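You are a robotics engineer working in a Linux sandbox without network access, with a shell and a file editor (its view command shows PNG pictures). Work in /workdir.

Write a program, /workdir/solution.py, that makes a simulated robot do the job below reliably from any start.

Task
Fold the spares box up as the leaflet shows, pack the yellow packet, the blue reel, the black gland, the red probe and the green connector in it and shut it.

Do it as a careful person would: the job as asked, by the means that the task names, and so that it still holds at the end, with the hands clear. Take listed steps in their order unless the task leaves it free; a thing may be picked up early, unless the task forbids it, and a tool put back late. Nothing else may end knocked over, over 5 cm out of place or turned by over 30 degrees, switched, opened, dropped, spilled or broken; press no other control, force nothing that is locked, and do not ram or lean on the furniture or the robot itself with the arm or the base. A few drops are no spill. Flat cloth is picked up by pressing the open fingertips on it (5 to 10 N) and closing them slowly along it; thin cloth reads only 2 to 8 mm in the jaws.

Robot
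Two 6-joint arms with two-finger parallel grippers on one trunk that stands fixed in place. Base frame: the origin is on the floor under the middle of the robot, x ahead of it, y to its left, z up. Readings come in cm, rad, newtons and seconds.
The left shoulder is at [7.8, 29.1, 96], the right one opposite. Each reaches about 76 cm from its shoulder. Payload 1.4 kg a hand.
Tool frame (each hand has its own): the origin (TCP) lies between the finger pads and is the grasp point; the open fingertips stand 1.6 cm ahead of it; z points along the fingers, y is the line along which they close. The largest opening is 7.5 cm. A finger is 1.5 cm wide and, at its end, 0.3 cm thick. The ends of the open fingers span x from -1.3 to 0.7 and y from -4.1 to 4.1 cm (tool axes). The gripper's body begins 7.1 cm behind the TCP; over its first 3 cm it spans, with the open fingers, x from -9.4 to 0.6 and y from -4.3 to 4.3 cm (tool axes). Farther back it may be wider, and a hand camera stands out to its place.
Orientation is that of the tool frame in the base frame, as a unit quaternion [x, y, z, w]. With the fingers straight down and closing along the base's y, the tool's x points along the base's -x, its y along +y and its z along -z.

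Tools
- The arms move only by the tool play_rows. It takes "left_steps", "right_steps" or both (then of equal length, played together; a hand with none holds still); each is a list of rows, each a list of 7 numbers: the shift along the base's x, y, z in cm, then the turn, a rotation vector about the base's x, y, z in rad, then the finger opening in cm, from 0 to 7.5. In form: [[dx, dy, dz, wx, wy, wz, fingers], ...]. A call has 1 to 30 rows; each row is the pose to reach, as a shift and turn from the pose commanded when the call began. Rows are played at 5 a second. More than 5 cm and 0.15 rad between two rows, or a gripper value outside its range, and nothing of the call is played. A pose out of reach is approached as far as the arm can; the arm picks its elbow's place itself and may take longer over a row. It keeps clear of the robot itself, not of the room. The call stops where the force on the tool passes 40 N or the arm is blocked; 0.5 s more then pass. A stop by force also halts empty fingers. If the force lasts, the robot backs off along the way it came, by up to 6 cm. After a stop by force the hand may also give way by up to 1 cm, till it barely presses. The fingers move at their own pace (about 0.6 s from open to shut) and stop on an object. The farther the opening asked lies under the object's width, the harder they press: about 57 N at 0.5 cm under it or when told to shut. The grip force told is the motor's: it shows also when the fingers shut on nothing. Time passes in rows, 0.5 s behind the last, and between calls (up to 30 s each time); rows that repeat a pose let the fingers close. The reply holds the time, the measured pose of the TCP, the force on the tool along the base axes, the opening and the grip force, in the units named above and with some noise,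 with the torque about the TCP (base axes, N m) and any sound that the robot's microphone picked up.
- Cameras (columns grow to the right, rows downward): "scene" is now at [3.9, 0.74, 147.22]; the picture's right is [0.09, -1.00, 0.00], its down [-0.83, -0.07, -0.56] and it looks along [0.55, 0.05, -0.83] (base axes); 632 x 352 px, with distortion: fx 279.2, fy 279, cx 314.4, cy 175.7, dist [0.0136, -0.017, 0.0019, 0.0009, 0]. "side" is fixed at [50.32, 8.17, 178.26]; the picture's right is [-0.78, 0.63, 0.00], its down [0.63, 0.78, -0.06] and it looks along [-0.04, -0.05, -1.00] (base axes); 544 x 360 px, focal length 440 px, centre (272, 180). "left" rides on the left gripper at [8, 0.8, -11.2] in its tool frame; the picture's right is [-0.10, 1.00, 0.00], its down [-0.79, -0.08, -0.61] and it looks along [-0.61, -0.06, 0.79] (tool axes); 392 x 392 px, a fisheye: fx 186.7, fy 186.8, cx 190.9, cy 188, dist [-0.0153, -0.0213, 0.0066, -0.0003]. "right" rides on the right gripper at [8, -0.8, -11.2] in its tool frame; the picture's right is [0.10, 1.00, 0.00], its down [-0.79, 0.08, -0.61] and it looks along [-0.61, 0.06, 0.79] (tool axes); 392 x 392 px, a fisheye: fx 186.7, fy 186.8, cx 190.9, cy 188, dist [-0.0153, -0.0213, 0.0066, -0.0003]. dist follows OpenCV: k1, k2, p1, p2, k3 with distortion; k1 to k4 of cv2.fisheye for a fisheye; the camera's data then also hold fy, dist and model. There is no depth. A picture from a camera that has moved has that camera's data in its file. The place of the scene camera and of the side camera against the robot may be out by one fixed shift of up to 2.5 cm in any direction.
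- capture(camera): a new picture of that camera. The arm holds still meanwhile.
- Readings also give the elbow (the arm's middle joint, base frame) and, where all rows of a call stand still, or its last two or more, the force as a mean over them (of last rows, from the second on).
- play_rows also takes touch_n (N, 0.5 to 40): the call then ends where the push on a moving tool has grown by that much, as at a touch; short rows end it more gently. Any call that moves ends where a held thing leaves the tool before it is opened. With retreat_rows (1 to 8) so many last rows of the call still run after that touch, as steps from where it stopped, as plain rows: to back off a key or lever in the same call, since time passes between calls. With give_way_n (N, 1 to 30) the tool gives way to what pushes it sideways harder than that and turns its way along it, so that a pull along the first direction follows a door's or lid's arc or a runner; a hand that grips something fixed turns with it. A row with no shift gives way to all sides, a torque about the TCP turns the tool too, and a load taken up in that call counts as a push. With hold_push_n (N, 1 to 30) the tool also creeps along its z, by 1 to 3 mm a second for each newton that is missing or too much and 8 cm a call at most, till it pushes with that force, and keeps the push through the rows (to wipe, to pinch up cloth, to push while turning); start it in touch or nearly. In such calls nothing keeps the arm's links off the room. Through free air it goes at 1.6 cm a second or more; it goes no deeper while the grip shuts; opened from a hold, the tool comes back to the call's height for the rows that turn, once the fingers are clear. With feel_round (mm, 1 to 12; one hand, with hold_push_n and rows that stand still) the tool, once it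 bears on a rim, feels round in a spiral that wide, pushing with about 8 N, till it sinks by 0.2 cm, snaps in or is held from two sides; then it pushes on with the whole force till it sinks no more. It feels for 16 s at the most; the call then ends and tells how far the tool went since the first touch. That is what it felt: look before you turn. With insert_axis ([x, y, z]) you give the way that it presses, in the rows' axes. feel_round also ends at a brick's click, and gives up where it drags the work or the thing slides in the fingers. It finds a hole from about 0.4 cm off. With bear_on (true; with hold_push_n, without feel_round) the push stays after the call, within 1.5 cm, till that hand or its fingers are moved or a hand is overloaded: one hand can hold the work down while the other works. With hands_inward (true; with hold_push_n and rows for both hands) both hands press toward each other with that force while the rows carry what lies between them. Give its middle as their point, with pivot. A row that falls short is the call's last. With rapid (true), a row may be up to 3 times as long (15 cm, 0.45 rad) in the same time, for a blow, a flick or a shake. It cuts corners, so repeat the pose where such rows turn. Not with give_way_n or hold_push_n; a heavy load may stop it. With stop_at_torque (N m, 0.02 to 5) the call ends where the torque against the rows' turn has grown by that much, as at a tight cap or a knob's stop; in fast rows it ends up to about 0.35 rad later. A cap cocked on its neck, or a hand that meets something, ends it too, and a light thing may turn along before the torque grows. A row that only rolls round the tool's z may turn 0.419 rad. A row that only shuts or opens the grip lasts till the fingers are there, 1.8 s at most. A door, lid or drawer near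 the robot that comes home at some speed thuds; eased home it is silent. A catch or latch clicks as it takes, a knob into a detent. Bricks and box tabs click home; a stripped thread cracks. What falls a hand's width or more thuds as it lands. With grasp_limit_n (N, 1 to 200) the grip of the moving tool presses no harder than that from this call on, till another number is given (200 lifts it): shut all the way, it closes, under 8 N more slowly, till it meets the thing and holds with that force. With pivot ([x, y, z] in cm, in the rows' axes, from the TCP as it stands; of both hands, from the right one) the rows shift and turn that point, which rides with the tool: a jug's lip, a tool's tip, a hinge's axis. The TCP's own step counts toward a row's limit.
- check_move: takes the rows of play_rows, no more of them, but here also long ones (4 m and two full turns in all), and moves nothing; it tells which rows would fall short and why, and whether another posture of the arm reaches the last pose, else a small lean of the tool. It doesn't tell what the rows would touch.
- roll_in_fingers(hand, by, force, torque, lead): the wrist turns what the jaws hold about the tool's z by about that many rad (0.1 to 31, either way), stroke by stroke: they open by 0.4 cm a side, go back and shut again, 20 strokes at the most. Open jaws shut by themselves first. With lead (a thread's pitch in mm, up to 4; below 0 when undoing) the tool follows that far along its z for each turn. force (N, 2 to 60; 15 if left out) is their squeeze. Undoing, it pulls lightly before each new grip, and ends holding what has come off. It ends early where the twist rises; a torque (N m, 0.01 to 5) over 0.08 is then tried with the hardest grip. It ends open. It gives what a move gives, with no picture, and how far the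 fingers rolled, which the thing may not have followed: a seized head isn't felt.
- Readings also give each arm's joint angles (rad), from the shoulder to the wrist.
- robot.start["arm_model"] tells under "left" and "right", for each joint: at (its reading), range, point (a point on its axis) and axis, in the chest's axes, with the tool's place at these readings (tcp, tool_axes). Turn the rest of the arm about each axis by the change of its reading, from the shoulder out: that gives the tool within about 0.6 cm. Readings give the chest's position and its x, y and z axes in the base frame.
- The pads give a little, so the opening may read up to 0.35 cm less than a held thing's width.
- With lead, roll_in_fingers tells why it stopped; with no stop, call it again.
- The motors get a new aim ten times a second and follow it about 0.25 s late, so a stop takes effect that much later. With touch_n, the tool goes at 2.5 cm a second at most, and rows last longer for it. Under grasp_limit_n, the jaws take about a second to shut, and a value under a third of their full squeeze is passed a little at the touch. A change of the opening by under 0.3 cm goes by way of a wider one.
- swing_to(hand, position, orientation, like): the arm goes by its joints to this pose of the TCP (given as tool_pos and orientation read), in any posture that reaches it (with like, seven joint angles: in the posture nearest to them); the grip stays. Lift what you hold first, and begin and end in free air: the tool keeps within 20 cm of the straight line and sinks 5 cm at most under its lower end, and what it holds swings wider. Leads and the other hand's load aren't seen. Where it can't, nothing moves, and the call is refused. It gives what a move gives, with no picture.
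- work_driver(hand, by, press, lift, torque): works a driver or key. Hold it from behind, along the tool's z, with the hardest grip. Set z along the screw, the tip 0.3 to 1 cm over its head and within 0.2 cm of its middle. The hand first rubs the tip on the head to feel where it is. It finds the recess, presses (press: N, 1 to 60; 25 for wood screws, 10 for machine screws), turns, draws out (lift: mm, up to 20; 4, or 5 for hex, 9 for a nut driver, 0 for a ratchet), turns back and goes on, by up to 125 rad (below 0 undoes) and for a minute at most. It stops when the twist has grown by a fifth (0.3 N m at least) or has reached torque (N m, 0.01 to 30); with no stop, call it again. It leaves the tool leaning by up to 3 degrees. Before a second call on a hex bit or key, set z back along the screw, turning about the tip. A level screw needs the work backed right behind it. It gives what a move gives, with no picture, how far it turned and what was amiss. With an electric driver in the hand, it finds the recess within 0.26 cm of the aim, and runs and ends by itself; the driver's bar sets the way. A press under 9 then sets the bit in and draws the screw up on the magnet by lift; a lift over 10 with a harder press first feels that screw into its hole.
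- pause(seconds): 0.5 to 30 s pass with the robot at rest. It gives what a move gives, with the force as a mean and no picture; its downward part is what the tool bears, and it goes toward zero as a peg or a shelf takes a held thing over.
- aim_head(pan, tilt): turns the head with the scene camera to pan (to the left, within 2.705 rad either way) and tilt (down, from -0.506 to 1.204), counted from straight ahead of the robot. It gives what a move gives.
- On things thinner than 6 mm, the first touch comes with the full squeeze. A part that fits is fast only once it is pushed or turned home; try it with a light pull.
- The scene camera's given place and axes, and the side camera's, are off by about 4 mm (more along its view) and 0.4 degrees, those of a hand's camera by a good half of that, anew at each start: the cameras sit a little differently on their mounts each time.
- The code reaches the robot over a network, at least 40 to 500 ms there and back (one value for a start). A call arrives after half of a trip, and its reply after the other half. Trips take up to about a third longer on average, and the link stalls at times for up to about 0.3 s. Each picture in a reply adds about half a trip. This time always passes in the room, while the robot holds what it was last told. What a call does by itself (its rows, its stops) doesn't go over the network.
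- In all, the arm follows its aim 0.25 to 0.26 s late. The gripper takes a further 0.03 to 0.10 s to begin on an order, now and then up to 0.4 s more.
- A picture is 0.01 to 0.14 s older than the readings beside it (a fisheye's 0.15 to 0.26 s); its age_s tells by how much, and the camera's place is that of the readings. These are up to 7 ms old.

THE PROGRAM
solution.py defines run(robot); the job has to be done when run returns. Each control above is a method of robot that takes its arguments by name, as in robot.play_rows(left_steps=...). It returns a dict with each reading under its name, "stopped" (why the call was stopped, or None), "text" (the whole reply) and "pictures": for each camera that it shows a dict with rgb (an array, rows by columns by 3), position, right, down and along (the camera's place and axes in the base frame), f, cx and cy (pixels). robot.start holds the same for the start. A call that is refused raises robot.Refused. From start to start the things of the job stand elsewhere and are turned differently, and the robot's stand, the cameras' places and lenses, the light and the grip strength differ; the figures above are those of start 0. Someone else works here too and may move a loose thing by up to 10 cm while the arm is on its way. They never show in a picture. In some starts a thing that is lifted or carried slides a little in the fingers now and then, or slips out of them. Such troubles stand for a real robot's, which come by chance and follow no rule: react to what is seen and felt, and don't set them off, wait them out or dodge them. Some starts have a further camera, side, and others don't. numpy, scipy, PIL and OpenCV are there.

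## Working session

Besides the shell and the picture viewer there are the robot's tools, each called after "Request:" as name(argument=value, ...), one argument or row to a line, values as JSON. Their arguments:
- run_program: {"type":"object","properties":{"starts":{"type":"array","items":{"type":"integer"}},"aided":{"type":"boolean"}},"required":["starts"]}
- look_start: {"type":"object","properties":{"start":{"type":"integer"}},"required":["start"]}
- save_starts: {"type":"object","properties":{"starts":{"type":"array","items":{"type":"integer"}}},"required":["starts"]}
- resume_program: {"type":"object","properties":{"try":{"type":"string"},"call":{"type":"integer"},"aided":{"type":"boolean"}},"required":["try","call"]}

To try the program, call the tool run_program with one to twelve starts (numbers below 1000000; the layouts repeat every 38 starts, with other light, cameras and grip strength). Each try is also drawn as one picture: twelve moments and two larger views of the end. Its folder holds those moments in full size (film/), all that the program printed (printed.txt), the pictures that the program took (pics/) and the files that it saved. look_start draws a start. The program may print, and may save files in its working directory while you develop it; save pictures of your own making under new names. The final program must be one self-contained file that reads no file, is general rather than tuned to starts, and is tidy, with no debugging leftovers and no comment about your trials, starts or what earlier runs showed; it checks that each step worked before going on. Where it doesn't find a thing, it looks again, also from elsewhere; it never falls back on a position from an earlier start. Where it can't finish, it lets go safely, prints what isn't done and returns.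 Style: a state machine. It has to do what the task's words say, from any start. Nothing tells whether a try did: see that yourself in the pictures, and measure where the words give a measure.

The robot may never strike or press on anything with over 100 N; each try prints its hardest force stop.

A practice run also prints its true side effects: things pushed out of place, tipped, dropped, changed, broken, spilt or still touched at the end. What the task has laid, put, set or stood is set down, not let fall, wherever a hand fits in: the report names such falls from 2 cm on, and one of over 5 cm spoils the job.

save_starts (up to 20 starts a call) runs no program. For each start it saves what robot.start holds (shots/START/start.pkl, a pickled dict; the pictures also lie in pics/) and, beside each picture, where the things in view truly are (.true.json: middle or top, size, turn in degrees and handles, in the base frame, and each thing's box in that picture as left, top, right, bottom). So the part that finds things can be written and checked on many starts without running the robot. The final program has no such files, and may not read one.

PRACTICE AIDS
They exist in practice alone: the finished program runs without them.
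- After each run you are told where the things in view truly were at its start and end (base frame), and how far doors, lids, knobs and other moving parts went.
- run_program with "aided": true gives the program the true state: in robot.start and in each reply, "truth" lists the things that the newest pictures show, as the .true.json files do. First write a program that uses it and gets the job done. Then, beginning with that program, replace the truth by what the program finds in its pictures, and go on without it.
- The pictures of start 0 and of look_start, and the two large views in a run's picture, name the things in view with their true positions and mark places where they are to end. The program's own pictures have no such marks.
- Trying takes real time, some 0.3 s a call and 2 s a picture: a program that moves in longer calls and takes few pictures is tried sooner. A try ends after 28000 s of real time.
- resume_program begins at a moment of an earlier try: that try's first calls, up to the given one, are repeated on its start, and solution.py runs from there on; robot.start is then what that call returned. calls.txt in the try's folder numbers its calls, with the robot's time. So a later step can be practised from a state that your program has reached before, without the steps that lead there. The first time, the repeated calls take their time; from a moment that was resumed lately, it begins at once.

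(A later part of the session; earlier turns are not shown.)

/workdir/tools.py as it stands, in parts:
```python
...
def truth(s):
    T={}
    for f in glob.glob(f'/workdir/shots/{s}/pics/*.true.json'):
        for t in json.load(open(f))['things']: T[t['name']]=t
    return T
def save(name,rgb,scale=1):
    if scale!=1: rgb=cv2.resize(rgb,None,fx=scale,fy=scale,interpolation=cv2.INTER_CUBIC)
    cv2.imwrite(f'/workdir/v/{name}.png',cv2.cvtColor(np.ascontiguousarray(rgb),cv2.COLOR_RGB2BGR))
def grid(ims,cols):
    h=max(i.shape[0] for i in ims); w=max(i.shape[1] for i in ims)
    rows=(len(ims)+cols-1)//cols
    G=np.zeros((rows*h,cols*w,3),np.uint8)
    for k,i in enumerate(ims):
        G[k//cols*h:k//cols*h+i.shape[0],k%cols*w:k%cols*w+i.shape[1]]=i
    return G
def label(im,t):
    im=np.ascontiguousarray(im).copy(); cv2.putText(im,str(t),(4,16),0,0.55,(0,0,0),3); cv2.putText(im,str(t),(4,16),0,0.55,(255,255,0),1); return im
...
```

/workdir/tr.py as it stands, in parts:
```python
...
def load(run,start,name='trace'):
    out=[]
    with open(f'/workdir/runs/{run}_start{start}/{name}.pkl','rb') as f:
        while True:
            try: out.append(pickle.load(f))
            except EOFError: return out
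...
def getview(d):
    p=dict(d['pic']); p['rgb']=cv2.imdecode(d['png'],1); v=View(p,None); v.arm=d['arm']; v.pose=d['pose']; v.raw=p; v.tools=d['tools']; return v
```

```bash
cd /workdir && cat p/7_hands*
```

```text
# ------------------------------------------------------------------ handling

def along_panels(*steps, outside=0.0):
    """The point reached from the back wall's hinge by steps of (fold, length), then that far outside the last panel."""
    point, slope = vec(0, 7.15, CARD / 2), 0
    for fold, length in steps:
        slope += fold
        point = point + length * vec(0, cosd(slope), sind(slope))
    return point + outside * vec(0, sind(slope), -cosd(slope))


WALL = 86       # the back wall's angle while the wings hook on the ears


class Hands:
    """What the hands do to the box and the parts. Points and directions are in the box frame."""

    def __init__(self, bench):
        self.bench, self.rig = bench, bench.rig
        self.sense = bench.sense
        self.front_arm, self.lid_arm = self.rig.arms[::int(self.sense)]

    @property
    def box(self):
        return self.bench.box

    def own_end(self, arm):
        return -Y if arm is self.front_arm else Y

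    def inward(self, arm, tilt):
        """Fingers closing across the box and the hand leaning toward its own end, away from the other hand."""
        return facing(-bearing(self.own_end(arm)), tilt)

    def hold_down(self, arm, y, tilt=30):
        arm.press(self.box.way((0, y, CARD), self.inward(arm, tilt), 0, -20 * Z, vec(0.6, 0, TIP[2])))

    def drag(self, goal):
        """Slides the box to the goal under the fingertips of both hands."""
        boxes = [self.box.changed(blend(self.box.pose, goal, share)) for share in np.linspace(0, 1, 5)]
        flat, paths = self.box.angles['wall top'] < 5 and self.box.angles['front wall'] < 5, {}
        for arm, spots in ((self.front_arm, (-15, -10, -4) if flat else (-10, -4) if self.box.angles['front wall'] < 5 and
                            max(self.box.angles.values()) < 60 else (-3,)), (self.lid_arm, (22, 17))):
            def plan(y, tilt):
                points = [apply(box.pose, (0, y, CARD)) for box in boxes]
                R = facing(bearing(points[2] - arm.chain.shoulder), tilt)
                push = 8 * (0.55 * unit(points[-1] - points[0]) - Z)
                return [Way.to(points[0], R, 0, -8 * Z), *(Way.to(point, R, 0, push) for point in points[1:])]

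            paths[arm] = arm.plan(plan, [(y, tilt) for tilt in (10, 20, 30, 40) for y in spots], 2)
            arm.travel(paths[arm][0].moved(6 * Z))
        self.rig.move({arm: [path[0].moved(Z)] for arm, path in paths.items()})
        self.rig.move({arm: [path[0].moved(-0.5 * Z), path[0]] for arm, path in paths.items()}, 0.5, grasp_limit_n=200)
        self.rig.move(paths, 1.2, hold=1)
        ends = {arm: path[-1] for arm, path in paths.items()}
        for _ in range(3):
            lags = {arm: (path[-1].point - apply(arm.pose(path[-1].push), TIP)) * (1, 1, 0) for arm, path in paths.items()}
            if max(map(norm, lags.values())) < 0.3:
                break
            ends = {arm: replace(end, pose=pose(None, np.clip(lags[arm], -1, 1)) @ end.pose) for arm, end in ends.items()}
            self.rig.move({arm: [end] for arm, end in ends.items()}, 0.6, hold=1)
        self.rig.move({arm: [Way(arm.pose()).moved(Z * z) for z in (0, 0.6, 1.5, 6)] for arm in paths})
        self.bench.box = boxes[-1]

    def pinch_up(self, arm, name, start):
        """Starts a crease: one fingertip holds the card down inside it while the other lifts the panel by its edge."""
        panel, flat, top = PANELS[name], start < 8, 39 if name == 'wall top' else 48
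        out, length = vec(*panel.out), panel.length
        edge = length * cosd(max(0, start - 6))
        inside = min(1.0 if name == 'wall top' else 0.8 if flat else 1.5, 6.7 - edge)
        wide, level, force = inside + edge + 0.75, -3.3 if flat else -1.5, 21 if flat else 19

        def poser(sign, lean, along):
            def way(tilt, gap, force=0, x=0, z=0, order=None):
                R = tool_axes(out * sind(tilt) - Z * cosd(tilt), sign * out) @ turn(Y, lean * max(tilt, 0) / top)
                point = panel.hinge + out * (x - inside) + np.cross(Z, out) * along + Z * (z + CARD / 2)
                inner_tip = vec(TIP[0] - 0.55 * np.sign(lean), -sign * (gap / 2 + 0.15), TIP[2])
                return self.box.way(point, R, gap if order is None else order, -force * Z, inner_tip)
            return way

        def plan(*option):
            way = poser(*option)
            return [way(0, 7, z=6), way(level, 7, force), way(25, 5, 16), way(top, 4, 12), way(top, 4, z=2)]

        shifts = (0, -1.5, 1.5) if 'wing' in name else (0, -2, 2, -4, 4)
        options = sorted(product((1, -1), (0, -10, 10, -20, 20), shifts), key=lambda o: abs(o[1]) + 1.7 * abs(o[2]))
        way = poser(*arm.choose(plan, options, 2)[0])
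        arm.travel(way(level, wide, z=6))
        arm.go(way(level, wide, z=3.2))
        arm.settle(way(level, wide, z=0.9))
        landing = way(level, wide, z=-0.6)
        arm.go(landing, step=0.5, hold=1)
        error = (apply(arm.pose(-3 * Z), landing.at) - way(level, wide).point) @ self.box.pose[:3, :3]
        way = partial(way, x=error @ out, z=error[2] - 0.12 * flat)
        arm.go(way(level, wide, force), step=0.6)

        def span(tilt, fold, inside=inside):
            if fold > 90 + tilt:
                return inside * sind(fold) / sind(fold - tilt)
            return inside * cosd(tilt) + length * cosd(fold - tilt) - 0.15

        shut = inside + length - 1.2 if flat else 0
        arm.go(way(level, span(level, start), force, order=shut), hold=3, grasp_limit_n=7)
        if flat:
            tilts = (-3, -2.7, -2.4, -2.1, -1.8, -1.5, -1.2, -0.8, -0.4, 0, 1, 2, 3.5)
            arm.go(*(way(tilt, span(0, 0) - 0.15, force, order=shut) for tilt in tilts))
        gap = arm.gap
        arm.go(way(3.5 * flat, gap, force, order=shut), grasp_limit_n=11)
        inside_now = max(0, gap + 0.15 - length * cosd(start))
        ahead = bearing((inside_now + length * cosd(start), length * sind(start))) - level
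        ways = []
        for tilt in np.linspace(3.5, top, 9)[1:]:
            fold = tilt + ahead + np.degrees(np.arcsin(min(1, inside_now * sind(tilt + ahead) / length)))
            ways.append(way(tilt, span(tilt, fold, inside_now), np.interp(tilt, (10, 50), (force, 11.5)), order=0.8 * shut))
        arm.go(*ways, step=4, hold=1)
        gap, arm.trim = arm.gap, np.zeros(6)
        tip = apply(arm.pose(), way(top, gap).at) - way(top, gap, x=0).point
        way, wide = partial(way, x=tip @ self.box.pose[:3, :3] @ out), min(WIDE, max(gap + 1, 3 + inside))
        arm.go(way(top, gap, 3, order=gap + 0.5), way(top, wide, z=0.5), way(top / 2, wide, z=2.7), way(top / 2, wide, z=7))

    def bear_on(self, panel, hinge, fold, R, moment):
        """The waypoint at which the shut fingers bear on a panel's outside, folded that far, with that moment in N cm."""
        out = vec(*panel.out)
        radial, normal = out * cosd(fold) + Z * sind(fold), Z * cosd(fold) - out * sind(fold)
        edge, corners = hinge + radial * panel.length, FINGERS[:32] @ R.T
        if fold > 90:
            point = edge - radial * 1.3 - normal * ((corners @ normal).max() + CARD / 2)
            return self.box.way(point, R, 0, normal * moment / (panel.length - 1.3))
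        depth = min(1.3, edge[2] - 0.45)
        corners = corners[corners[:, 2] <= depth + 0.1]
        point = edge - Z * depth + out * (((corners - Z * depth) @ normal).max() + CARD / 2) / sind(fold)
        slope = min(90 - fold, 30)
        lever = (panel.length - 1.3 * (fold / 90) ** 4) * sind(fold + slope)
        return self.box.way(point, R, 0, (Z * sind(slope) - out * cosd(slope)) * moment / lever)

    def push_over(self, arm, name, top, moment, force=0):
        """Folds a started panel to that angle, from where it springs back. Beyond 135 degrees it is pressed down."""
        panel, start = PANELS[name], max(15, self.box.angles[name])
        out = vec(*panel.out)
        away = self.own_end(arm) * abs(out[0]) + self.sense * X * abs(out[1])
        hinge = panel.hinge + away * (3 if 'side' in name else 0.5)
        outward, aside = np.array([out, self.own_end(arm)]) @ self.box.pose[:3, :3].T
        steep = min(top, 135)

        def turned(tilt, lean, roll):
            R = tool_axes(-Z - out * np.tan(np.radians(tilt)) - away * np.tan(np.radians(lean)), np.cross(out, Z))
            return R @ turn(Z, roll)

        def plan(*option):
            at = partial(self.bear_on, panel, hinge, R=turned(*option))
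            ways = [at(fold, moment=moment * min(1, (fold - start + 5) / 40) * (0.5 + fold / 260))
                    for fold in np.linspace(start, steep, 10)]
            down = force * unit(-Z - outward * np.tan(np.radians(90 - top / 2)))
            ways += [replace(at(135 + (top - 135) * share, moment=0), push=ways[9].push * (1 - share) + down * share)
                     for share in (0.5, 1) if force]
            back = [at(steep, moment=0.6 * moment)]
            back += [at(fold, moment=0).moved(0.3 * Z) for fold in np.linspace(steep, 0.57 * top - 3, 4)[1:]]
            return [ways[0].moved(1.5 * outward + Z * z) for z in (8, 0.7, 0)] + ways + back + [back[-1].moved(5 * Z + outward + 3 * aside)]

        rolls = (0, 180, 30, -30, 150, -150, 60, -60, 120, -120, 90, -90)
        options = product((10, 0, -10, -20), (18, 8), rolls) if out[0] else product((25, 12, 0), (0, 15, 30), (90, -90))
        ways = arm.plan(plan, [option for option in options if (FINGERS[:32] @ turned(*option).T @ -out).max() < 1.25])
        arm.travel(ways[0])
        arm.settle(ways[1])
        arm.go(*ways[2:-5], step=1, hold=1)
        if force:
            self.rig.pause(4)
        else:
            arm.settle(ways[-6], 0.1)
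        arm.trim = np.zeros(6)
        arm.go(*ways[-5:], step=1.5)

    def fold_ear(self, arm, name):
        """Swings an ear in with the fingertips and then squeezes it against its side."""
        sx, sy = np.sign(PANELS[name].hinge[:2])
        out, start = sx * X, min(self.box.angles[name], 60)
        outer = -np.sign(self.inward(arm, 0)[:, 1] @ out)

        def turned(lean, tilt, roll):
            R = turn(np.cross(out, Z), -tilt) @ self.inward(arm, lean)
            return R @ turn(Z, roll * np.sign(-R[:, 1] @ out))

        def overhang(option):
            return (FINGERS[:72] @ turned(*option[:3]).T @ -out).max()

        def plan(lean, tilt, roll, last_tilt):
            def swing(fold, radius, off, gap=0, push=1.5, up=0):
                share = np.clip((fold - 35) / 55, 0, 1)
                radial, normal = vec(-sx * sind(fold), sy * cosd(fold), 0), vec(sx * cosd(fold), sy * sind(fold), 0)
                return self.box.way(vec(9.15 * sx, 6.83 * sy, 1.2 + share + up) + radial * radius + normal * off,
                                    turned(lean, tilt + (last_tilt - tilt) * share, roll * (1 - share)), gap,
                                    -normal * push, TIP + Y * outer * gap / 2)

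            def astride(gap, y, x=0, up=0):
                return self.box.way((sx * (9.45 - gap / 2 - x), sy * y, 2.2 + up), turned(lean, last_tilt, 0), gap)

            return [swing(start, 4.7, 2.4, 0, 0, 5.5), swing(start, 4.7, 2.4, 0, 0),
                    *(swing(fold, np.interp(fold, (0, 50), (4.8, 4.4)), 0.7) for fold in np.linspace(start, max(start, 50), 5)),
                    swing(70, 4.2, 0.8, 3), swing(90, 4.1, 1, 5.7), swing(110, 4.1, 0.8, 5.3), swing(130, 4, 0.6, 3.9),
                    astride(2.6, 3.8), astride(0.9, 3.5),
                    astride(0.9, 3.5, 0.6), astride(2.2, 3.8, 0.7), astride(3.3, 4.8, 0.7), astride(3.8, 6.2, 0.7),
                    astride(3.8, 7.5, 0.6), astride(3.8, 8.8, 0.3), astride(3.8, 9, 0, 4.5)]

        options = [option for option in product((30, 22), (20, 12, 5, -3), (0, 30, 60, 90), (0, -8, 8))
                   if overhang(option) < 0.8]
        options.sort(key=lambda option: max(overhang(option), 0.62) + option[2] / 3000 + abs(option[3]) / 100)
        ways = arm.plan(plan, options, 1.2)
        arm.travel(ways[0])
        arm.settle(ways[1])
        arm.go(*ways[2:13], step=1.3, hold=6, ramp=True, grasp_limit_n=25)
        arm.go(*ways[13:], step=1.5, ramp=True)

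    def at_front(self, y, z, tilt=0, gap=0, push=(0, 0, 0), x=4):
        """A waypoint of the inner fingertip at the front wall, the hand leaning toward the robot."""
        R = tool_axes(Y * sind(tilt) - Z * cosd(tilt), -self.sense * Y) @ turn(Y, -25)
        return self.box.way((x * self.sense, y, z), R, gap, push, TIP - Y * self.sense * (gap / 2 + 0.15))

    def roll_front(self):
        """Raises the front wall and rolls the inner wall over the ears, ending with both between the pads."""
        arm, way = self.front_arm, self.at_front
        if self.box.angles['front wall'] < 20:
            arm.travel(way(-20, 6, 35))
            arm.go(way(-19.5, 0.7, 35), step=1.5, hold=1)
            ways = [way(-16.5, 0.7, 35)]
            ways += [way(-7.15 - reach * cosd(fold), 0.14 + reach * sind(fold), 35, gap, vec(0, sind(fold), cosd(fold)) * 1.5)
                     for fold, reach, gap in ((15, 8.8, 0), (30, 8.5, 0), (45, 8.2, 0), (60, 8, 1.5), (75, 8, 2.5), (90, 8, 3.5))]
            ways += [way(-5.5, 7.8, 35, 4.6, (0, 2, -0.5)), way(-4.6, 7.2, 35, 5.4, (0, 1.3, -2.5))]
        else:
            arm.travel(way(-9, 13, 45, WIDE))
            ways = [way(-8.5, 8, 45, WIDE), way(-5, 8.2, 45, WIDE, (0, 1.5, 0)), way(-2.2, 8, 40, 7, (0, 3, 0))]
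        for fold, radius, slack, push, tilt in ((75, 3.2, 0.5, 4.5, 35), (90, 3.2, 0.4, 6, 33), (105, 3.4, 0.2, 7, 26),
                                                (120, 3.7, 0, 7, 17), (135, 4, 0, 5.5, 7), (150, 4.3, 0, 3.5, -2)):
            y = -7.3 + 0.65 * sind(min(fold, 90)) + radius * sind(fold) + 0.25 * cosd(fold)
            z = 5.27 + 0.65 * cosd(min(fold, 90)) + radius * cosd(fold) + 0.15 * sind(fold)
            ways.append(way(y, z, tilt, (y + 7.45) / cosd(tilt) - 0.15 + slack, -push * Z))
        while ways:
            reached = arm.go(*ways, step=1.2, ramp=True, grasp_limit_n=200)
            ways = [] if reached is None else ways[reached + 1:]

    def lock_front(self):
        """Squeezes the inner wall's foot up to the slots, drags it down into them and lets go."""
        arm, way = self.front_arm, self.at_front
        for target, force in ((way(-6.05, 1.15, -8, 1.7), 45), (way(-6.05, 1.15, 0, 1.1), 45), (way(-6.05, 1.15, 0, 1.1), 13),
                              (way(-6.25, 0.9, 0, 0.9, -20 * Z), 13), (way(-6.25, 1.1, 0, 0.9, -3 * Z), 13)):
            for _ in range(3):
                if arm.go(replace(target, gap=0), step=0.5, hold=4, grasp_limit_n=force) is None:
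                    break
        for z in (2, 2, 2.5, 9):
            arm.go(way(-3.5, z, 0, 6.5), step=2)

    def press_wall_top(self):
        """Drives the inner wall's tabs home from above."""
        self.front_arm.press(self.at_front(-6.45, 5.55, 5, push=-25 * Z, x=0))
        self.front_arm.rise()

    def behind(self, point, tilt, push=(0, 0, 0), gap=0):
        """A waypoint of the lid hand's leading fingertip, the hand leaning away from the box."""
        R = tool_axes(-Y * sind(tilt) - Z * cosd(tilt), -self.sense * Y) @ turn(Y, -18)
        return self.box.way(point, R, gap, push, TIP + Y * self.sense * (gap / 2 + 0.15))

    def raise_lid(self):
        """Pushes the lid upright by its flap, and lets it spring back."""
        arm, flap, back = self.lid_arm, self.box.angles['flap'], self.box.pose[:3, 1]

        def way(wall, lid, force=0.0):
            slope = wall + lid + flap + 5 * force
            point = along_panels((wall, 5.12), (lid, 13.3), (flap + 5 * force, 2.6), outside=0.35)
            return self.behind(point, np.interp(wall, (0, 70), (42, 28)), force * vec(0, -sind(slope), cosd(slope)))

        start = way(self.box.angles['back wall'], self.box.angles['lid'])
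        arm.travel(start.moved(3.5 * back + 6 * Z))
        arm.settle(start.moved(3 * back))
        folds = [(wall, 0.4 * wall, 0.5 + wall / 70) for wall in (12, 24, 36, 48, 60, 70) if wall > self.box.angles['back wall']]
        arm.go(start, *(way(*fold) for fold in folds), step=2, hold=2)
        last = way(24, 6)
        arm.go(way(56, 21), way(42, 14), last, last.moved(3 * back), last.moved(3 * back + 6 * Z), step=2)

    def on_lid(self, wall, lid, along, force, forward=0.0, gap=0):
        """The waypoint at which the lid hand bears on the lid's outside, that far from its hinge."""
        slope = wall + lid
        point = along_panels((wall, 5.12), (lid, along), outside=np.interp(slope, (30, 70), (0.8, 0.2)))
        return self.behind(point, np.interp(slope, (30, 90, 150), (48, 42, 32)),
                           force * vec(0, -sind(slope), cosd(slope)) - forward * Y, gap)

    def on_flap(self, lid, flap, along, force, lift=0.0, off=0.0):
        """The waypoint at which the front hand bears on the flap's outside while the back wall stands."""
        slope = WALL + lid + flap
        _, y, z = along_panels((WALL, 5.12), (lid, 13.3), (flap, along), outside=0.2 + off)
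        return self.at_front(y, z, 42, 0, force * vec(0, -sind(slope), cosd(slope)) + lift * Z, x=0)

    def lower_lid(self, gap):
        """Swings the lid over until the wings are in and the flap hangs before the front wall, and holds it there."""
        holder, pusher, back = self.front_arm, self.lid_arm, self.box.pose[:3, 1]
        wall, lid = self.box.angles['back wall'], self.box.angles['lid']
        holder.press(self.at_front(-6.3, 5.45, 50, push=(0, 1, -9), x=0))
        start = self.on_lid(wall, lid, 12, 0)
        pusher.travel(start.moved(5 * back + 6 * Z))
        folds = ((50, 15, 12, 1), (65, 22, 10, 1.5), (78, 30, 8, 2), (85, 40, 6.5, 2.5), (87, 50, 6.5, 3), (WALL, 57, 6.5, 3))
        pusher.go(start.moved(4 * back), start, *(self.on_lid(*fold) for fold in folds if sum(fold[:2]) > wall + lid), step=1.5)
        holder.trim, holder.pressing = np.zeros(6), None
        holder.go(*(self.at_front(y, z, 50, x=0) for y, z in ((-6.3, 5.9), (-7.5, 6.5), (-11.5, 8), (-12, 12))), step=1.5)
        pusher.go(self.on_lid(WALL, 62, 6.5, 3, gap=gap), ramp=True)
        pusher.settle(self.on_lid(WALL, 66, 6.5, 3, gap=gap), 0.08)

    def tuck_flap(self, gap, lift):
        """Bends the flap in over the front wall while the lid comes down, and presses the lid home."""
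        tucker, pusher, rest = self.front_arm, self.lid_arm, self.box.angles['flap']
        tucker.settle(self.on_flap(66, rest, 3.0, 0, off=1.5))

        def both(lid, flap, along, down=0.0):
            force = 0.36 * (flap - rest + 3) / along
            push = self.on_flap(lid, flap, along, force, lift * min(1, force / 3))
            return push, self.on_lid(WALL, lid, 6.5, 3 + 2 * lift * min(1, force / 3) + down, 0.5 * force, gap)

        def play(*steps):
            self.rig.move(dict(zip((tucker, pusher), zip(*(both(*step) for step in steps)))), 0.6, hold=1)

        play(*((66, flap, np.interp(flap, (50, 105), (3.1, 2.7))) for flap in np.linspace(rest, 100, 6)), (69, 105, 2.7))
        tucker.settle(both(69, 105, 2.7)[0], 0.1)
        self.note('swept')
        play((73, 105, 2.7, 1), (77, 102, 2.6, 3), (81, 98, 2.0, 6))
        self.note('entered')
        tucker.trim = np.zeros(6)
        self.rig.move({tucker: [self.at_front(y, z, 42, x=0) for y, z in ((-6.3, 6.4), (-8, 7.2), (-11, 10))],
                       pusher: [self.on_lid(WALL, 85, 6.5, 8, gap=gap)]}, 0.7)
        self.note('released')
        pusher.trim = np.zeros(6)
        pusher.go(self.on_lid(88, 94, 6.5, 14), step=0.5, hold=4, ramp=True)
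        self.note('home')
        pusher.rise()

    def note(self, tag):
        pass

    @staticmethod
    def grasp(part, place, heading, tilt):
        """The waypoint at which the open fingers stand round a part; the heading is counted from its length."""
        width = part.size[0] if part.round else abs(cosd(heading)) * part.size[1] + abs(sind(heading)) * part.size[0]
        R = place[:3, :3] @ facing(heading, tilt)
        return Way.to(apply(place, Z * (0.4 + 0.6 * sind(tilt))) + R[:, 2] * 0.6 * sind(tilt), R, min(WIDE, width + 2.4))

    def pick(self, arm, part, heading, tilt):
        """Looks at a part from close by and takes it up. Tells whether it is in the fingers."""
        expected = self.bench.places[part]
        way = self.grasp(part, expected, heading, tilt)
        arm.travel(way.moved(2 * Z - 9 * way.pose[:3, 2], WIDE))
        if not self.bench.locate(part, arm):
            return False
        change = difference(expected, self.bench.places[part])
        way = self.grasp(part, self.bench.places[part], heading, tilt)
        if norm(change[:3]) > 3 or arm.margin([way]) < 0.2:
            return False
        arm.settle(way.moved(3 * Z))
        arm.go(way, step=1.2)
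        arm.grip(0, hold=4, grasp_limit_n=30)
        arm.load = way
        arm.go(way.moved(3 * Z, 0), step=1.5)
        if arm.gap < 0.5:
            arm.load = None
        return arm.load is not None

    def put(self, arm, way, height):
        """Carries the part at that height and sets it down. Tells whether it stayed in the fingers till then."""
        gap = arm.gap
        arm.travel(way.moved(Z * (height - way.point[2]), 0), height)
        if arm.gap > 0.5:
            arm.settle(way.moved(2.6 * Z, 0))
            arm.go(way.moved(-0.1 * Z, 0), step=0.8, hold=1)
        arm.load = None
        if arm.gap < 0.5:
            return False
        arm.grip(gap + 1, hold=2)
        arm.go(way.moved(Z * 8, gap + 1), step=2)
        return True
```

```bash
cd /workdir && cat p/8_job*; cat fake.py; cat mt.py; cat solution.py
```

```text
# ------------------------------------------------------------------ the job

class State(Enum):
    SURVEY = 'finding the box and the parts'
    CLEAR = 'making room for the box'
    SIDES = 'folding up the sides'
    EARS = 'folding in the ears'
    FRONT = 'rolling over the front wall'
    WINGS = 'folding in the wings and the flap'
    LID = 'raising the lid'
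    PACK = 'packing the parts'
    SHUT = 'shutting the box'
    RECOVER = 'backing off'
    DONE = 'done'


class Job:
    """A state machine. Each state's handler does one thing, looks at the result and names the next state."""

    def __init__(self, robot):
        self.rig = Rig(robot)
        self.bench = Bench(self.rig)
        self.hands = None
        self.tries = Counter()
        self.packed = set()
        self.state = self.interrupted = State.SURVEY

    def run(self):
        while self.state is not State.DONE:
            try:
                self.state = getattr(self, self.state.name.lower())()
            except Stopped:
                if self.state is not State.RECOVER:
                    self.interrupted = self.state
                self.state = State.RECOVER

    def may(self, what, limit):
        """Counts a try and tells whether it is within the limit."""
        self.tries[what] += 1
        return self.tries[what] <= limit

    def must(self, what, limit):
        if not self.may(what, limit):
            raise Stuck(f'{what} failed')

    @property
    def angles(self):
        return self.bench.box.angles

    def recover(self):
        """Frees the hands after a move was cut short, and looks at what has come of it."""
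        self.must('backing off', 25)
        self.tries['blocked'] += 1
        for arm in self.rig.arms[::(-1) ** self.tries['blocked']]:
            homeward = unit((arm.chain.shoulder - arm.reading()[:3, 3]) * (1, 1, 0))
            arm.rise(None if arm.load else min(WIDE, arm.gap + 1.5), homeward * 4 * (self.tries['blocked'] > 1))
        for arm in self.rig.arms:
            if arm.load:
                self.hands.put(arm, arm.load, self.rig.headroom)
        if self.hands:
            self.bench.look(*HINGES)
        self.tries['blocked'] = 0
        return self.interrupted

    def survey(self):
        self.must('the calibration', 3)
        if not self.bench.calibrate(self.bench.find_blank()):
            return State.SURVEY
        self.hands = Hands(self.bench)
        self.bench.find_parts(PARTS)
        return State.CLEAR

    def work_pose(self, sides, overhang):
        """Where the box is best worked on, with its middle at least that far from the table's edge."""
        bench, sense = self.bench, self.hands.sense
        x, y, yaw = (38.5, 5, 8) if sides else (40, 0, 0)
        return table_pose(max(min(x, bench.leaflet - (20 if sides else 17.5)), bench.front_edge + overhang),
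                          min(y * sense, bench.left_edge - 29 + 9 * sense), 90 + (90 + yaw) * sense)

    def bring(self, sides=False, near=False):
        """Has the box at its work pose; near is for work that needs table under its near side."""
        goal = self.work_pose(sides, 10 if near else 6)
        for _ in range(3):
            change = difference(self.bench.box.pose, goal)
            if abs(change[0]) < 1.6 and abs(change[1]) < 2.5 and abs(change[5]) < 0.07:
                return
            self.hands.drag(goal)
            self.bench.look()

    def elbow_room(self, points):
        """How far these points are from where the box and the fingers will yet go."""
        blank = np.vstack([EDGES.point, lattice((-6, -2, 2, 6), (-4, 0, 4, 16, 19, 22), (0,))])
        goals = [self.work_pose(sides, overhang) for sides in (True, False) for overhang in (6, 10)]
        path = [blend(self.bench.box.pose, goal, share) for goal in goals[:2] for share in np.linspace(0, 1, 6)]
        return np.minimum(*(cKDTree(np.vstack([apply(T, blank) for T in poses])).query(points)[0] - border
                            for poses, border in ((goals, 4), (path, 0.7))))

    def arms_for(self, part):
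        return sorted(self.rig.arms, key=lambda arm: norm(self.bench.places[part][:3, 3] - arm.chain.shoulder))

    def free_spots(self, part, arm):
        """Spots on the table for a part, the best first: out of the box's way, uncrowded and in easy reach."""
        spots, room = PLAN[::3, ::3], self.bench.room[::3, ::3]
        spots, room = spots[room > 3.5], room[room > 3.5]
        cost = (3 * np.maximum(0, part.size[0] / 2 + 1.5 - self.elbow_room(spots)) + 2 * np.maximum(0, 5.5 - room) +
                0.04 * norm(spots - self.bench.places[part][:3, 3]) + 0.5 * np.maximum(0, np.abs(spots[:, 1]) - 42) +
                0.3 * np.maximum(0, np.abs(norm((spots - arm.chain.shoulder)[:, :2]) - 38) - 12) +
                0.4 * np.maximum(0, -arm.side * spots[:, 1]))
        return spots[np.argsort(cost)[:400]]

    def set_aside(self, part):
        """Moves a part to a free spot from which it can be packed."""
        bench, hands, place = self.bench, self.hands, self.bench.places[part]
        headings = [heading for heading in range(0, 360, 15) if hands.grasp(part, place, heading, 0).gap < WIDE or
                    abs(sind(heading)) < 0.3 or abs(cosd(heading)) < 0.3 and part.size[0] < 6]
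        options = sorted(product(headings, (10, 25, 40, 50, 60)),
                         key=lambda o: o[1] + (not part.round) * (45 * abs(sind(2 * o[0])) + 20 * abs(sind(o[0]))))
        for arm in self.arms_for(part):
            (heading, tilt), margin = arm.choose(lambda *grip: [hands.grasp(part, place, *grip)], options, 1)
            if margin < 0.2:
                continue
            for spot, skew in product(self.free_spots(part, arm), (0, 35, -35, 70, -70)):
                goal = table_pose(*spot[:2], bearing(spot - arm.chain.shoulder) - heading + skew)
                way = hands.grasp(part, goal, heading, tilt)
                if arm.margin([way]) > 1.5 and any(arm.margin([hands.grasp(part, goal, end, 18)]) > 1.5 for end in (0, 180)):
                    if hands.pick(arm, part, heading, tilt) and hands.put(arm, way, TABLE + 4.5):
                        bench.places[part] = goal
                    bench.find_parts([part for part in PARTS if part not in self.packed])
                    return
        raise Stuck(f'the {part.name} is out of reach')

    def clear(self):
        for part in PARTS:
            if self.elbow_room(self.bench.places[part][:3, 3]) < part.size[0] / 2 and self.may(('clear', part), 3):
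                self.set_aside(part)
                return State.CLEAR
        return State.SIDES

    def is_near(self, name):
        return PANELS[name].hinge[0] * self.hands.sense > 0

    def start_crease(self, arm, name, sides):
        """Gives a panel that lies too flat for a finger one more stroke. Tells whether it needed one."""
        hinges = ('wall top', 'inner wall') if name == 'wall top' else (name,)
        angle = sum(self.angles[hinge] for hinge in hinges)
        if angle > (13 if name == 'wall top' else 15 if self.tries[f'creasing the {name}'] >= 4 else 20):
            return False
        self.must(f'creasing the {name}', 10)
        self.bring(sides, self.is_near(name))
        self.hands.pinch_up(arm, name, max(0, angle))
        self.bench.look(*hinges)
        return True

    def sides(self):
        hands, names = self.hands, ('left side', 'right side')[::int(self.hands.sense)]
        if any(self.start_crease(hands.front_arm, name, True) for name in ('wall top', *names)):
            return State.SIDES
        for name, arm in zip(names, (hands.front_arm, hands.lid_arm)):
            if self.angles[name] < 78 and self.may(name, 3):
                self.bring(sides=True)
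                hands.hold_down(arm.other, 9.5 * hands.own_end(arm.other)[1])
                hands.push_over(arm, name, 153, 18, 16)
                arm.other.rise()
                self.bench.look(*(hinge for hinge in HINGES if hinge.startswith(name.split()[0]) and 'wing' not in hinge))
                return State.SIDES
            if self.angles[name] < 70:
                raise Stuck(f'the {name} does not stay up')
        return State.EARS

    def ears(self):
        hands = self.hands
        for end, arm, y in (('back', hands.lid_arm, -10.5), ('front', hands.front_arm, 4.5)):
            names = [name for name in (f'left {end} ear', f'right {end} ear') if self.angles[name] < 80]
            if names:
                self.must(f'folding in the {end} ears', 4)
                self.bring()
                if end == 'front' and self.tries['folding in the front ears'] > 1 and self.angles['wall top'] > 17:
                    hands.hold_down(arm, -15)
                    arm.rise()
                hands.hold_down(arm.other, y)
                for name in names:
                    hands.fold_ear(arm, name)
                arm.other.rise()
                self.bench.look(*names, 'wall top')
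                return State.EARS
        return State.FRONT

    def front(self):
        hands = self.hands
        if self.angles['front wall'] > 80 and self.angles['wall top'] + self.angles['inner wall'] > 165:
            if self.rig.clicks < 2 and self.may('pressing the wall top', 2):
                hands.press_wall_top()
                self.bench.look('front wall', 'wall top', 'inner wall')
                return State.FRONT
            return State.WINGS
        self.must('locking the front wall', 4)
        self.bring()
        self.rig.clicks = 0
        hands.hold_down(hands.lid_arm, 4.5)
        hands.roll_front()
        hands.lock_front()
        hands.lid_arm.rise()
        self.bench.look('front wall', 'wall top', 'inner wall')
        return State.FRONT

    def wings(self):
        hands, names = self.hands, ('left wing', 'right wing', 'flap')
        if any(self.start_crease(hands.lid_arm, name, False) for name in names):
            return State.WINGS
        for name in names:
            # The wings have to drop into the box freely; the flap keeps its spring, which holds the lid shut.
            if self.angles[name] < (45 if name == 'flap' else 85):
                self.must(f'folding the {name}', 5)
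                self.bring()
                if name == 'flap':
                    hands.hold_down(hands.front_arm, 14.5)
                    hands.push_over(hands.lid_arm, name, 97 + 7 * self.tries['folding the flap'], 20)
                else:
                    hands.hold_down(hands.front_arm, 10.5, 22)
                    hands.push_over(hands.lid_arm, name, 165, 16, 9.5)
                hands.front_arm.rise()
                self.bench.look(name)
                return State.WINGS
        return State.LID

    def lid(self):
        hands = self.hands
        if self.angles['back wall'] + self.angles['lid'] > 27:
            return State.PACK
        self.must('raising the lid', 4)
        self.bring(near=True)
        self.rig.headroom = TABLE + 20
        hands.hold_down(hands.front_arm, -1, 38)
        hands.raise_lid()
        hands.front_arm.rise()
        self.bench.look('back wall', 'lid')
        return State.LID

    def pack(self):
        part = next((part for part in PARTS if part not in self.packed), None)
        if part is None:
            return State.SHUT
        self.must(f'packing the {part.name}', 6)
        bench, hands = self.bench, self.hands
        slot = apply(bench.box.pose, (part.slot[0] * hands.sense, part.slot[1], CARD))
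        for arm in self.arms_for(part):
            def plan(heading, tilt):
                azimuth = bearing(-hands.own_end(arm) if part.round else -hands.sense * X)
                goal = pose(bench.box.pose[:3, :3] @ turn(Z, azimuth - heading), slot)
                return [hands.grasp(part, place, heading, tilt) for place in (bench.places[part], goal)]

            headings = range(0, 360, 30) if part.round else (0, 180)
            grip, margin = arm.choose(plan, [(heading, tilt) for tilt in (18, 28, 36) for heading in headings], 1.5)
            if margin > 0.8:
                height = bench.box.place(EDGES).point[:, 2].max() + 2.5 if arm is hands.lid_arm else TABLE + 7.5
                if hands.pick(arm, part, *grip) and hands.put(arm, plan(*grip)[1], height):
                    self.packed.add(part)
                    bench.look()
                else:
                    bench.find_parts([part for part in PARTS if part not in self.packed])
                return State.PACK
        self.set_aside(part)
        return State.PACK

    def shut(self):
        if self.angles['back wall'] + self.angles['lid'] > 172:
            return State.DONE
        self.must('shutting the lid', 3)
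        self.rig.headroom = TABLE + 22
        self.hands.lower_lid(7.3)
        self.hands.tuck_flap(7.3, 1.5)
        self.bench.look('back wall', 'lid')
        return State.SHUT


def run(robot):
    Job(robot).run()
"offline dry run: kinematic robot, scripted box"
import sys,runpy,os; sys.path.insert(0,'/workdir/src')
import tools, devjob
from devjob import *
class Fake:
    class Refused(Exception): pass
    def __init__(s,n):
        s.start=tools.start(n); s.st={k:v for k,v in s.start.items() if k!='pictures'}; s.T=T=tools.truth(n)
        for k in TN.values(): T[k]=dict(name=k,now=0,pivot=[0,0,0],centre=[0,0,0])
        s.st['truth']=list(T.values()); s.start['truth']=s.st['truth']
    def reply(s,**k): s.st['clock']+=.4; return dict(s.st,stopped=None,text='',**k)
    def play_rows(s,**kw):
        for h in ('left','right'):
            rows=kw.get(h+'_steps')
            if rows:
                a=np.array([[0]*7]+rows); assert len(rows)<=30 and np.linalg.norm(np.diff(a[:,:3],axis=0),axis=1).max()<5.01
                r=rows[-1]; s.st[h+'_tool_pos']=list(np.array(s.st[h+'_tool_pos'])+r[:3]); s.st[h+'_finger_gap']=max(r[6],1)
                s.st[h+'_orientation']=list((Rotation.from_rotvec(r[3:6])*Rotation.from_quat(s.st[h+'_orientation'])).as_quat()); n=len(rows)
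        s.st['clock']+=n/5+.5; return s.reply()
    def capture(s,camera): return s.reply(pictures={camera:s.start['pictures'].get(camera)})
    def pause(s,seconds): s.st['clock']+=seconds; return s.reply()
    def swing_to(s,hand,position,orientation,like=None): s.st[hand+'_tool_pos']=position; s.st[hand+'_orientation']=orientation; return s.reply()
    def aim_head(s,**k): return s.reply()
n=int(sys.argv[1]); f=Fake(n); m=runpy.run_path('/workdir/solution.py'); devjob.log=lambda *a,**k:None
def setang(**k):
    for h,v in k.items(): f.T[TN[h]]['now']=v
def after(name,fn):
    o=getattr(Hands,name)
    def g(s,*a): r=o(s,*a); fn(s,*a); return r
    setattr(Hands,name,g)
after('drag',lambda s,G:f.T['spares box'].update(centre=[*G[:2,3],72.1],yaw=bearing(G[:,0])))
after('pinch_up',lambda s,a,n,t:setang(**{n:t+15}))
after('push_over',lambda s,a,n,*r:setang(**{n:53 if n=='flap' else 88}))
after('fold_ear',lambda s,a,n:setang(**{n:92}))
after('lock_front',lambda s:setattr(s.rig,'clicks',1) or setang(**{'front wall':90,'wall top':90,'inner wall':90}))
after('raise_lid',lambda s:setang(**{'back wall':35,'lid':8})); after('tuck_flap',lambda s,*a:setang(**{'back wall':90,'lid':90}))
after('pick',lambda s,a,p,*r:setattr(f,'held',(p,r)))
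after('put',lambda s,a,w,h:(s.bench.room.__imul__(norm(PLAN-w.point)>7),f.T[f.held[0].name].update(centre=list(w.point),yaw=bearing(-w.pose[:,0])-f.held[1][0]-90*(f.T[f.held[0].name]['size'][0]<f.T[f.held[0].name]['size'][1])),P('    at',w.point)))
def cal(s,ov):
    s.box=Box(truebox()); E=s.front_edge
    if len(sys.argv)>2:
        for arm in s.rig.arms: print([round(arm.margin([looking(vec(x,y*arm.side,z),apply(s.box.pose,(0,6,0)),az*arm.side)]),1) for x,y,z,az in s.STATIONS])
    P(s.front_edge,s.left_edge,s.leaflet); return True
Bench.calibrate=cal
def fb(s):
    v=s.overview(); s.box=Box(truebox()); s.map_table(v); return v
_mt=Bench.map_table
def mt(s,v):
    if s.room is not None: return
    _mt(s,v); y=s.rig.horizon[0]; s.rig.horizon=y,np.where(abs(y)<22,s.leaflet,99)
Bench.map_table=mt
Bench.find_blank=fb
_go=Rig.move
def mv(s,paths,*a,**k):
    for arm,p in paths.items():
        p=[w for w in p if w.pose is not None]
        if p:
            t=arm.trim; arm.trim=np.zeros(6); m=arm.margin(p); arm.trim=t
            if m<.3: P('      margin',arm.name,'%.1f'%m,[f.name for f in traceback.extract_stack()[-5:-1] if f.name not in ('g','go')])
    return _go(s,paths,*a,**k)
Rig.move=mv
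def look(s,*h): s.watch(); s.box=Box(truebox(),trueangles())
Bench.look=look
m['run'](f)
from tr import *
import glob,time
from collections import defaultdict
def looks(pat):
    for f in sorted(glob.glob('/workdir/runs/%s/log.pkl'%pat)):
        run,st=f.split('/')[-2].split('_start')
        for i,r in enumerate(load(run,st,'log')):
            if r['kind']=='look': r['id']=(run,int(st),i); yield r
if __name__=='__main__':
  err=defaultdict(list); t=time.time(); n=0; PE=[]; SH=[]
  for j,r in enumerate(looks(sys.argv[1])):
    if j%int(sys.argv[2])!=int(sys.argv[3]): continue
    if r['id'][0]=='056' and r['id'][1] in (1,15,20) and r['id'][2]>20 or r['id'][0]=='057' and 'lid' in r['hinges']: continue
    V=[getview(d) for d in r['views']]; T,A=r['true']; before=Box(*r['before']); true=before.changed(T,A)
    H=[h for h in HINGES if (h in r['hinges'] and len(r['hinges'])<6 or abs(true.angles[h]-before.angles[h])>8)]
    a=before.angles; hop={}
    if 'front wall' in H: hop={'front wall':90,'wall top':84,'inner wall':96}
    elif 'lid' in H or 'back wall' in H: hop={'back wall':88,'lid':94} if 'flap' in r['hinges'] else {'back wall':40,'lid':8}
    else:
      for h in H:
        if 'side' in h and len(H)>2: hop[h]=86
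        elif 'ear' in h: hop[h]=-10 if any('side' in x for x in r['hinges']) else 92
        elif h=='wall top': hop[h]=13
        elif h!='inner wall': hop[h]=a[h]+18 if a[h]<20 else 64 if h=='flap' else 101
    H=[h for h in hop if h!='inner wall']
    box,share=measure(V,before,hop); e=inverse(T)@box.pose; n+=1; e=(e[0,3],e[1,3],bearing(e[:,0])); PE.append(e); SH.append(share)
    msg=''
    f=lambda b,h: b.angles[h]+(b.angles['inner wall'] if h=='wall top' else b.angles['back wall'] if h=='lid' else 0)
    for h in H:
        d=f(box,h)-f(true,h); err[h].append(d)
        if abs(d)>6: msg+=' %s %.0f->%.0f'%(h,f(true,h),f(box,h))
    if np.hypot(*e[:2])>.4 or abs(e[2])>1.5 or share<.5: msg+=' pose %.1f %.1f %.1f'%e
    if msg: print(r['id'],msg,'share %.2f'%share,'L %.0f vs %.0f'%(likeness(V,box),likeness(V,true)),flush=True)
  for h,e in err.items(): e=np.array(e); g=e[abs(e)<=6]; print(h,len(e),'%.1f+-%.1f out %d'%(g.mean(),g.std(),len(e)-len(g)),end='; ')
  print('\npose',np.mean(PE,0),np.std(PE,0),'share',np.percentile(SH,[0,5,50]),(time.time()-t)/n,'s')
import sys; sys.path.insert(0,'/workdir/src')
from devjob import *
aid()
N=('back wall','lid','flap','left wing','right wing','left back ear','right back ear','front wall')
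def note(s,tag):
    snap(tag,N,cams=(None,s.rig.left,s.rig.right))
Hands.note=note
_po=Hands.push_over
def po(s,arm,name,top,m,force=0):
    if name=='flap' and START==14: top,force=165,9.5
    return _po(s,arm,name,top,m,force)
Hands.push_over=po
class J(Job):
    def pack(s):
        try: return Job.pack(s)
        except Stuck as e:
            P('SKIP',e); s.packed.add(next(p for p in PARTS if p not in s.packed)); return State.PACK
    def shut(s):
        if s.angles['back wall']+s.angles['lid']>172: return State.DONE
        s.must('shutting the lid',4); s.rig.headroom=TABLE+22; h=s.hands
        V=[(7.3,1.5),(0,2.5),(7.3,0),(0,1)]; gap,lift=V[(s.tries['shutting the lid']-1+(START in (8,20)))%4]
        s.bring()
        h.lower_lid(gap); h.note('lowered')
        if s.angles['flap']>85:
            a=h.lid_arm; a.trim=np.zeros(6); a.go(h.on_lid(86,78,6.5,5,gap=gap),h.on_lid(88,94,6.5,12),step=.5,hold=4,ramp=True); h.note('home'); a.rise()
        else: h.tuck_flap(gap,lift)
        s.bench.look('back wall','lid','flap'); s.rig.pause(20); h.note('later')
        if START==14: return State.DONE
        return State.SHUT
def run(robot): main(robot,J)
```

```bash
cd /workdir && cat tr.py tools.py vis.py sub.py pr.sh; ls runs | tail -30; python3 -c "
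from tools import *
T=truth(0)
for k,t in T.items():
    if 'spares box ' not in k: print(t)
"
```

```text
import sys,pickle; sys.path.insert(0,'/workdir/src')
from final import *
np.set_printoptions(precision=2,suppress=True,linewidth=220)
def load(run,start,name='trace'):
    out=[]
    with open(f'/workdir/runs/{run}_start{start}/{name}.pkl','rb') as f:
        while True:
            try: out.append(pickle.load(f))
            except EOFError: return out
def show(run,start,lo,hi):
    for r in load(run,start):
        if lo<=r['n']<=hi:
            B=inverse(r['box'])
            for n,a in r['arms'].items():
                if a['goal'] is None or a['goal'][0] is None: continue
                G,gap,push,at=a['goal']; d=difference(a['read'],a['cmd'])
                print(r['n'],n[0],[w for w in r['who'] if w not in('go','g','move')][0][:9],'goal',apply(B@G,at),'is',apply(B@a['pose'],at),'rot',np.degrees(B[:3,:3]@difference(G,a['pose'])[3:]).round(0),'cmd %.1f/%.0f'%(norm(d[:3]),np.degrees(norm(d[3:]))),'gap',gap if gap is None else round(gap,1),a['gap'],a['ff'],'F',(B[:3,:3]@a['force']).round(0),(r['stop'] or '')[25:60])
if __name__=='__main__': show(sys.argv[1],*map(int,sys.argv[2:]))
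def getview(d):
    p=dict(d['pic']); p['rgb']=cv2.imdecode(d['png'],1); v=View(p,None); v.arm=d['arm']; v.pose=d['pose']; v.raw=p; v.tools=d['tools']; return v
import pickle, json, numpy as np, cv2, glob
def start(s): return pickle.load(open(f'/workdir/shots/{s}/start.pkl','rb'))
def truth(s):
    T={}
    for f in glob.glob(f'/workdir/shots/{s}/pics/*.true.json'):
        for t in json.load(open(f))['things']: T[t['name']]=t
    return T
def save(name,rgb,scale=1):
    if scale!=1: rgb=cv2.resize(rgb,None,fx=scale,fy=scale,interpolation=cv2.INTER_CUBIC)
    cv2.imwrite(f'/workdir/v/{name}.png',cv2.cvtColor(np.ascontiguousarray(rgb),cv2.COLOR_RGB2BGR))
def grid(ims,cols):
    h=max(i.shape[0] for i in ims); w=max(i.shape[1] for i in ims)
    rows=(len(ims)+cols-1)//cols
    G=np.zeros((rows*h,cols*w,3),np.uint8)
    for k,i in enumerate(ims):
        G[k//cols*h:k//cols*h+i.shape[0],k%cols*w:k%cols*w+i.shape[1]]=i
    return G
def label(im,t):
    im=np.ascontiguousarray(im).copy(); cv2.putText(im,str(t),(4,16),0,0.55,(0,0,0),3); cv2.putText(im,str(t),(4,16),0,0.55,(255,255,0),1); return im
def rd(p): return cv2.cvtColor(cv2.imread(p),cv2.COLOR_BGR2RGB)
def pic(p):
    d=json.load(open(p[:-4]+'.json')); d={k:(np.array(v) if isinstance(v,list) else v) for k,v in d.items()}; d['rgb']=rd(p); return d
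def last(): return sorted(glob.glob('/workdir/runs/*'))[-1]
from tr import *
import tools
def crop(v,boxes,size=(500,400),cols=((255,0,0),(0,0,255),(0,160,0))):
    px=v.project(boxes[0].place(EDGES).point); lo=px.min(0)-10; hi=px.max(0)+10
    c=(lo+hi)/2; s=max((hi-lo)/size); o=c-s*np.array(size)/2; M=np.array([[s,0,o[0]-.5+s/2],[0,s,o[1]-.5+s/2]])
    im=cv2.warpAffine(v.raw['rgb'],M,size,flags=cv2.WARP_INVERSE_MAP|cv2.INTER_CUBIC)
    for b,col in list(zip(boxes,cols))[::-1]:
        E=b.place(FEW_EDGES); vis=~b.hides(E,v.pose[:3,3])
        for p in (v.project(E.point[vis])-o)/s: cv2.circle(im,tuple(np.int32(p)),1,col,-1)
    return im
def get(run,st,i): return load(run,st,'log')[i]
def views_of(r): return [getview(d) for d in r['views']]
def sub(f,a,b):
    s=open(f).read(); assert s.count(a)==1,(f,a,s.count(a)); open(f,'w').write(s.replace(a,b))
def cut(f,a,b,new):
    s=open(f).read(); i=s.index(a); j=s.index(b,i) if b else len(s); open(f,'w').write(s[:i]+new+s[j:])
#!/bin/bash
# pr.sh RUN START [from-pattern]
grep -h . /workdir/runs/$1_start$2/printed.txt | grep -v "'taken: '\]" | sed -n "/${3:-.}/,\$p" | sed "s/ | fit.*//; s/ t0//" | cut -c1-${W:-170}
049_start33
050_start33
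051_start33
052_start33
053_start33
054_start33
055_start1
055_start15
055_start33
055_start7
056_start1
056_start14
056_start15
056_start20
056_start33
056_start8
057_start1
057_start14
057_start15
057_start20
057_start33
057_start8
058_start1
058_start14
058_start15
058_start2
058_start20
058_start33
058_start7
058_start8
{'name': 'spares box', 'centre': [45.8, 1.1, 72.1], 'size': [18.3, 14.3, 0.3], 'yaw': 172.0, 'tilt': 0, 'foot_top_z': [72.0, 72.3], 'box': [101, 141, 167, 202]}
{'name': 'yellow packet', 'centre': [36.3, 29.6, 73.0], 'size': [5.6, 3.4, 2.0], 'yaw': 146.0, 'tilt': 0, 'foot_top_z': [72.0, 74.0], 'box': [231, 107, 261, 138]}
{'name': 'blue reel', 'centre': [48.0, 29.8, 72.9], 'size': [5.2, 5.2, 1.8], 'yaw': -139.0, 'tilt': 0, 'foot_top_z': [72.0, 73.8], 'box': [236, 155, 258, 173]}
{'name': 'black gland', 'centre': [63.4, 19.1, 73.1], 'size': [2.6, 4.2, 2.3], 'yaw': -82.0, 'tilt': 0, 'foot_top_z': [72.0, 74.3], 'box': [207, 208, 217, 220]}
{'name': 'red probe', 'centre': [74.2, -30.2, 73.0], 'size': [2.3, 6.6, 2.0], 'yaw': -85.0, 'tilt': 0, 'foot_top_z': [72.0, 74.0]}
{'name': 'green connector', 'centre': [64.9, -28.4, 73.0], 'size': [4.7, 1.5, 2.1], 'yaw': -136.0, 'tilt': 0, 'foot_top_z': [72.0, 74.1], 'box': [77, 227, 85, 235]}
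{'name': 'surge arrester socket', 'centre': [42.0, -58.5, 74.3], 'size': [3.6, 8.2, 4.6], 'yaw': -83.0, 'tilt': 0, 'foot_top_z': [72.0, 76.6], 'box': [0, 188, 19, 213]}
{'name': 'black plug-in fuse', 'centre': [40.0, -66.0, 73.1], 'size': [1.6, 4.4, 2.2], 'yaw': -86.0, 'tilt': 0, 'foot_top_z': [72.0, 74.2], 'box': [-3, 191, 6, 203]}
```

```bash
cd /workdir && python3 - <<'E'
from tr import *
import tools,glob
ims=[]
for run,st in (('058',33),('058',1),('058',8),('058',14),('058',20),('058',7)):
    L=load(run,st,'log'); r=[x for x in L if x['kind']=='parts'][0]
    v=getview(r['views'][0]); ims.append(tools.label(v.raw['rgb'],st))
tools.save('ov',tools.grid(ims,2),1.3)
ims=[]
for f in sorted(glob.glob('runs/05[678]*/log.pkl')):
    run,st=f.split('/')[-2].split('_start')
    for r in load(run,st,'log'):
        if r['kind']=='locate':
            v=getview(r['views'][0]); ims.append(tools.label(v.raw['rgb'][:260],run+' '+st+' '+r['part']))
print(len(ims))
tools.save('loc',tools.grid(ims[-20:],4),1)
E
```

```text
58
```

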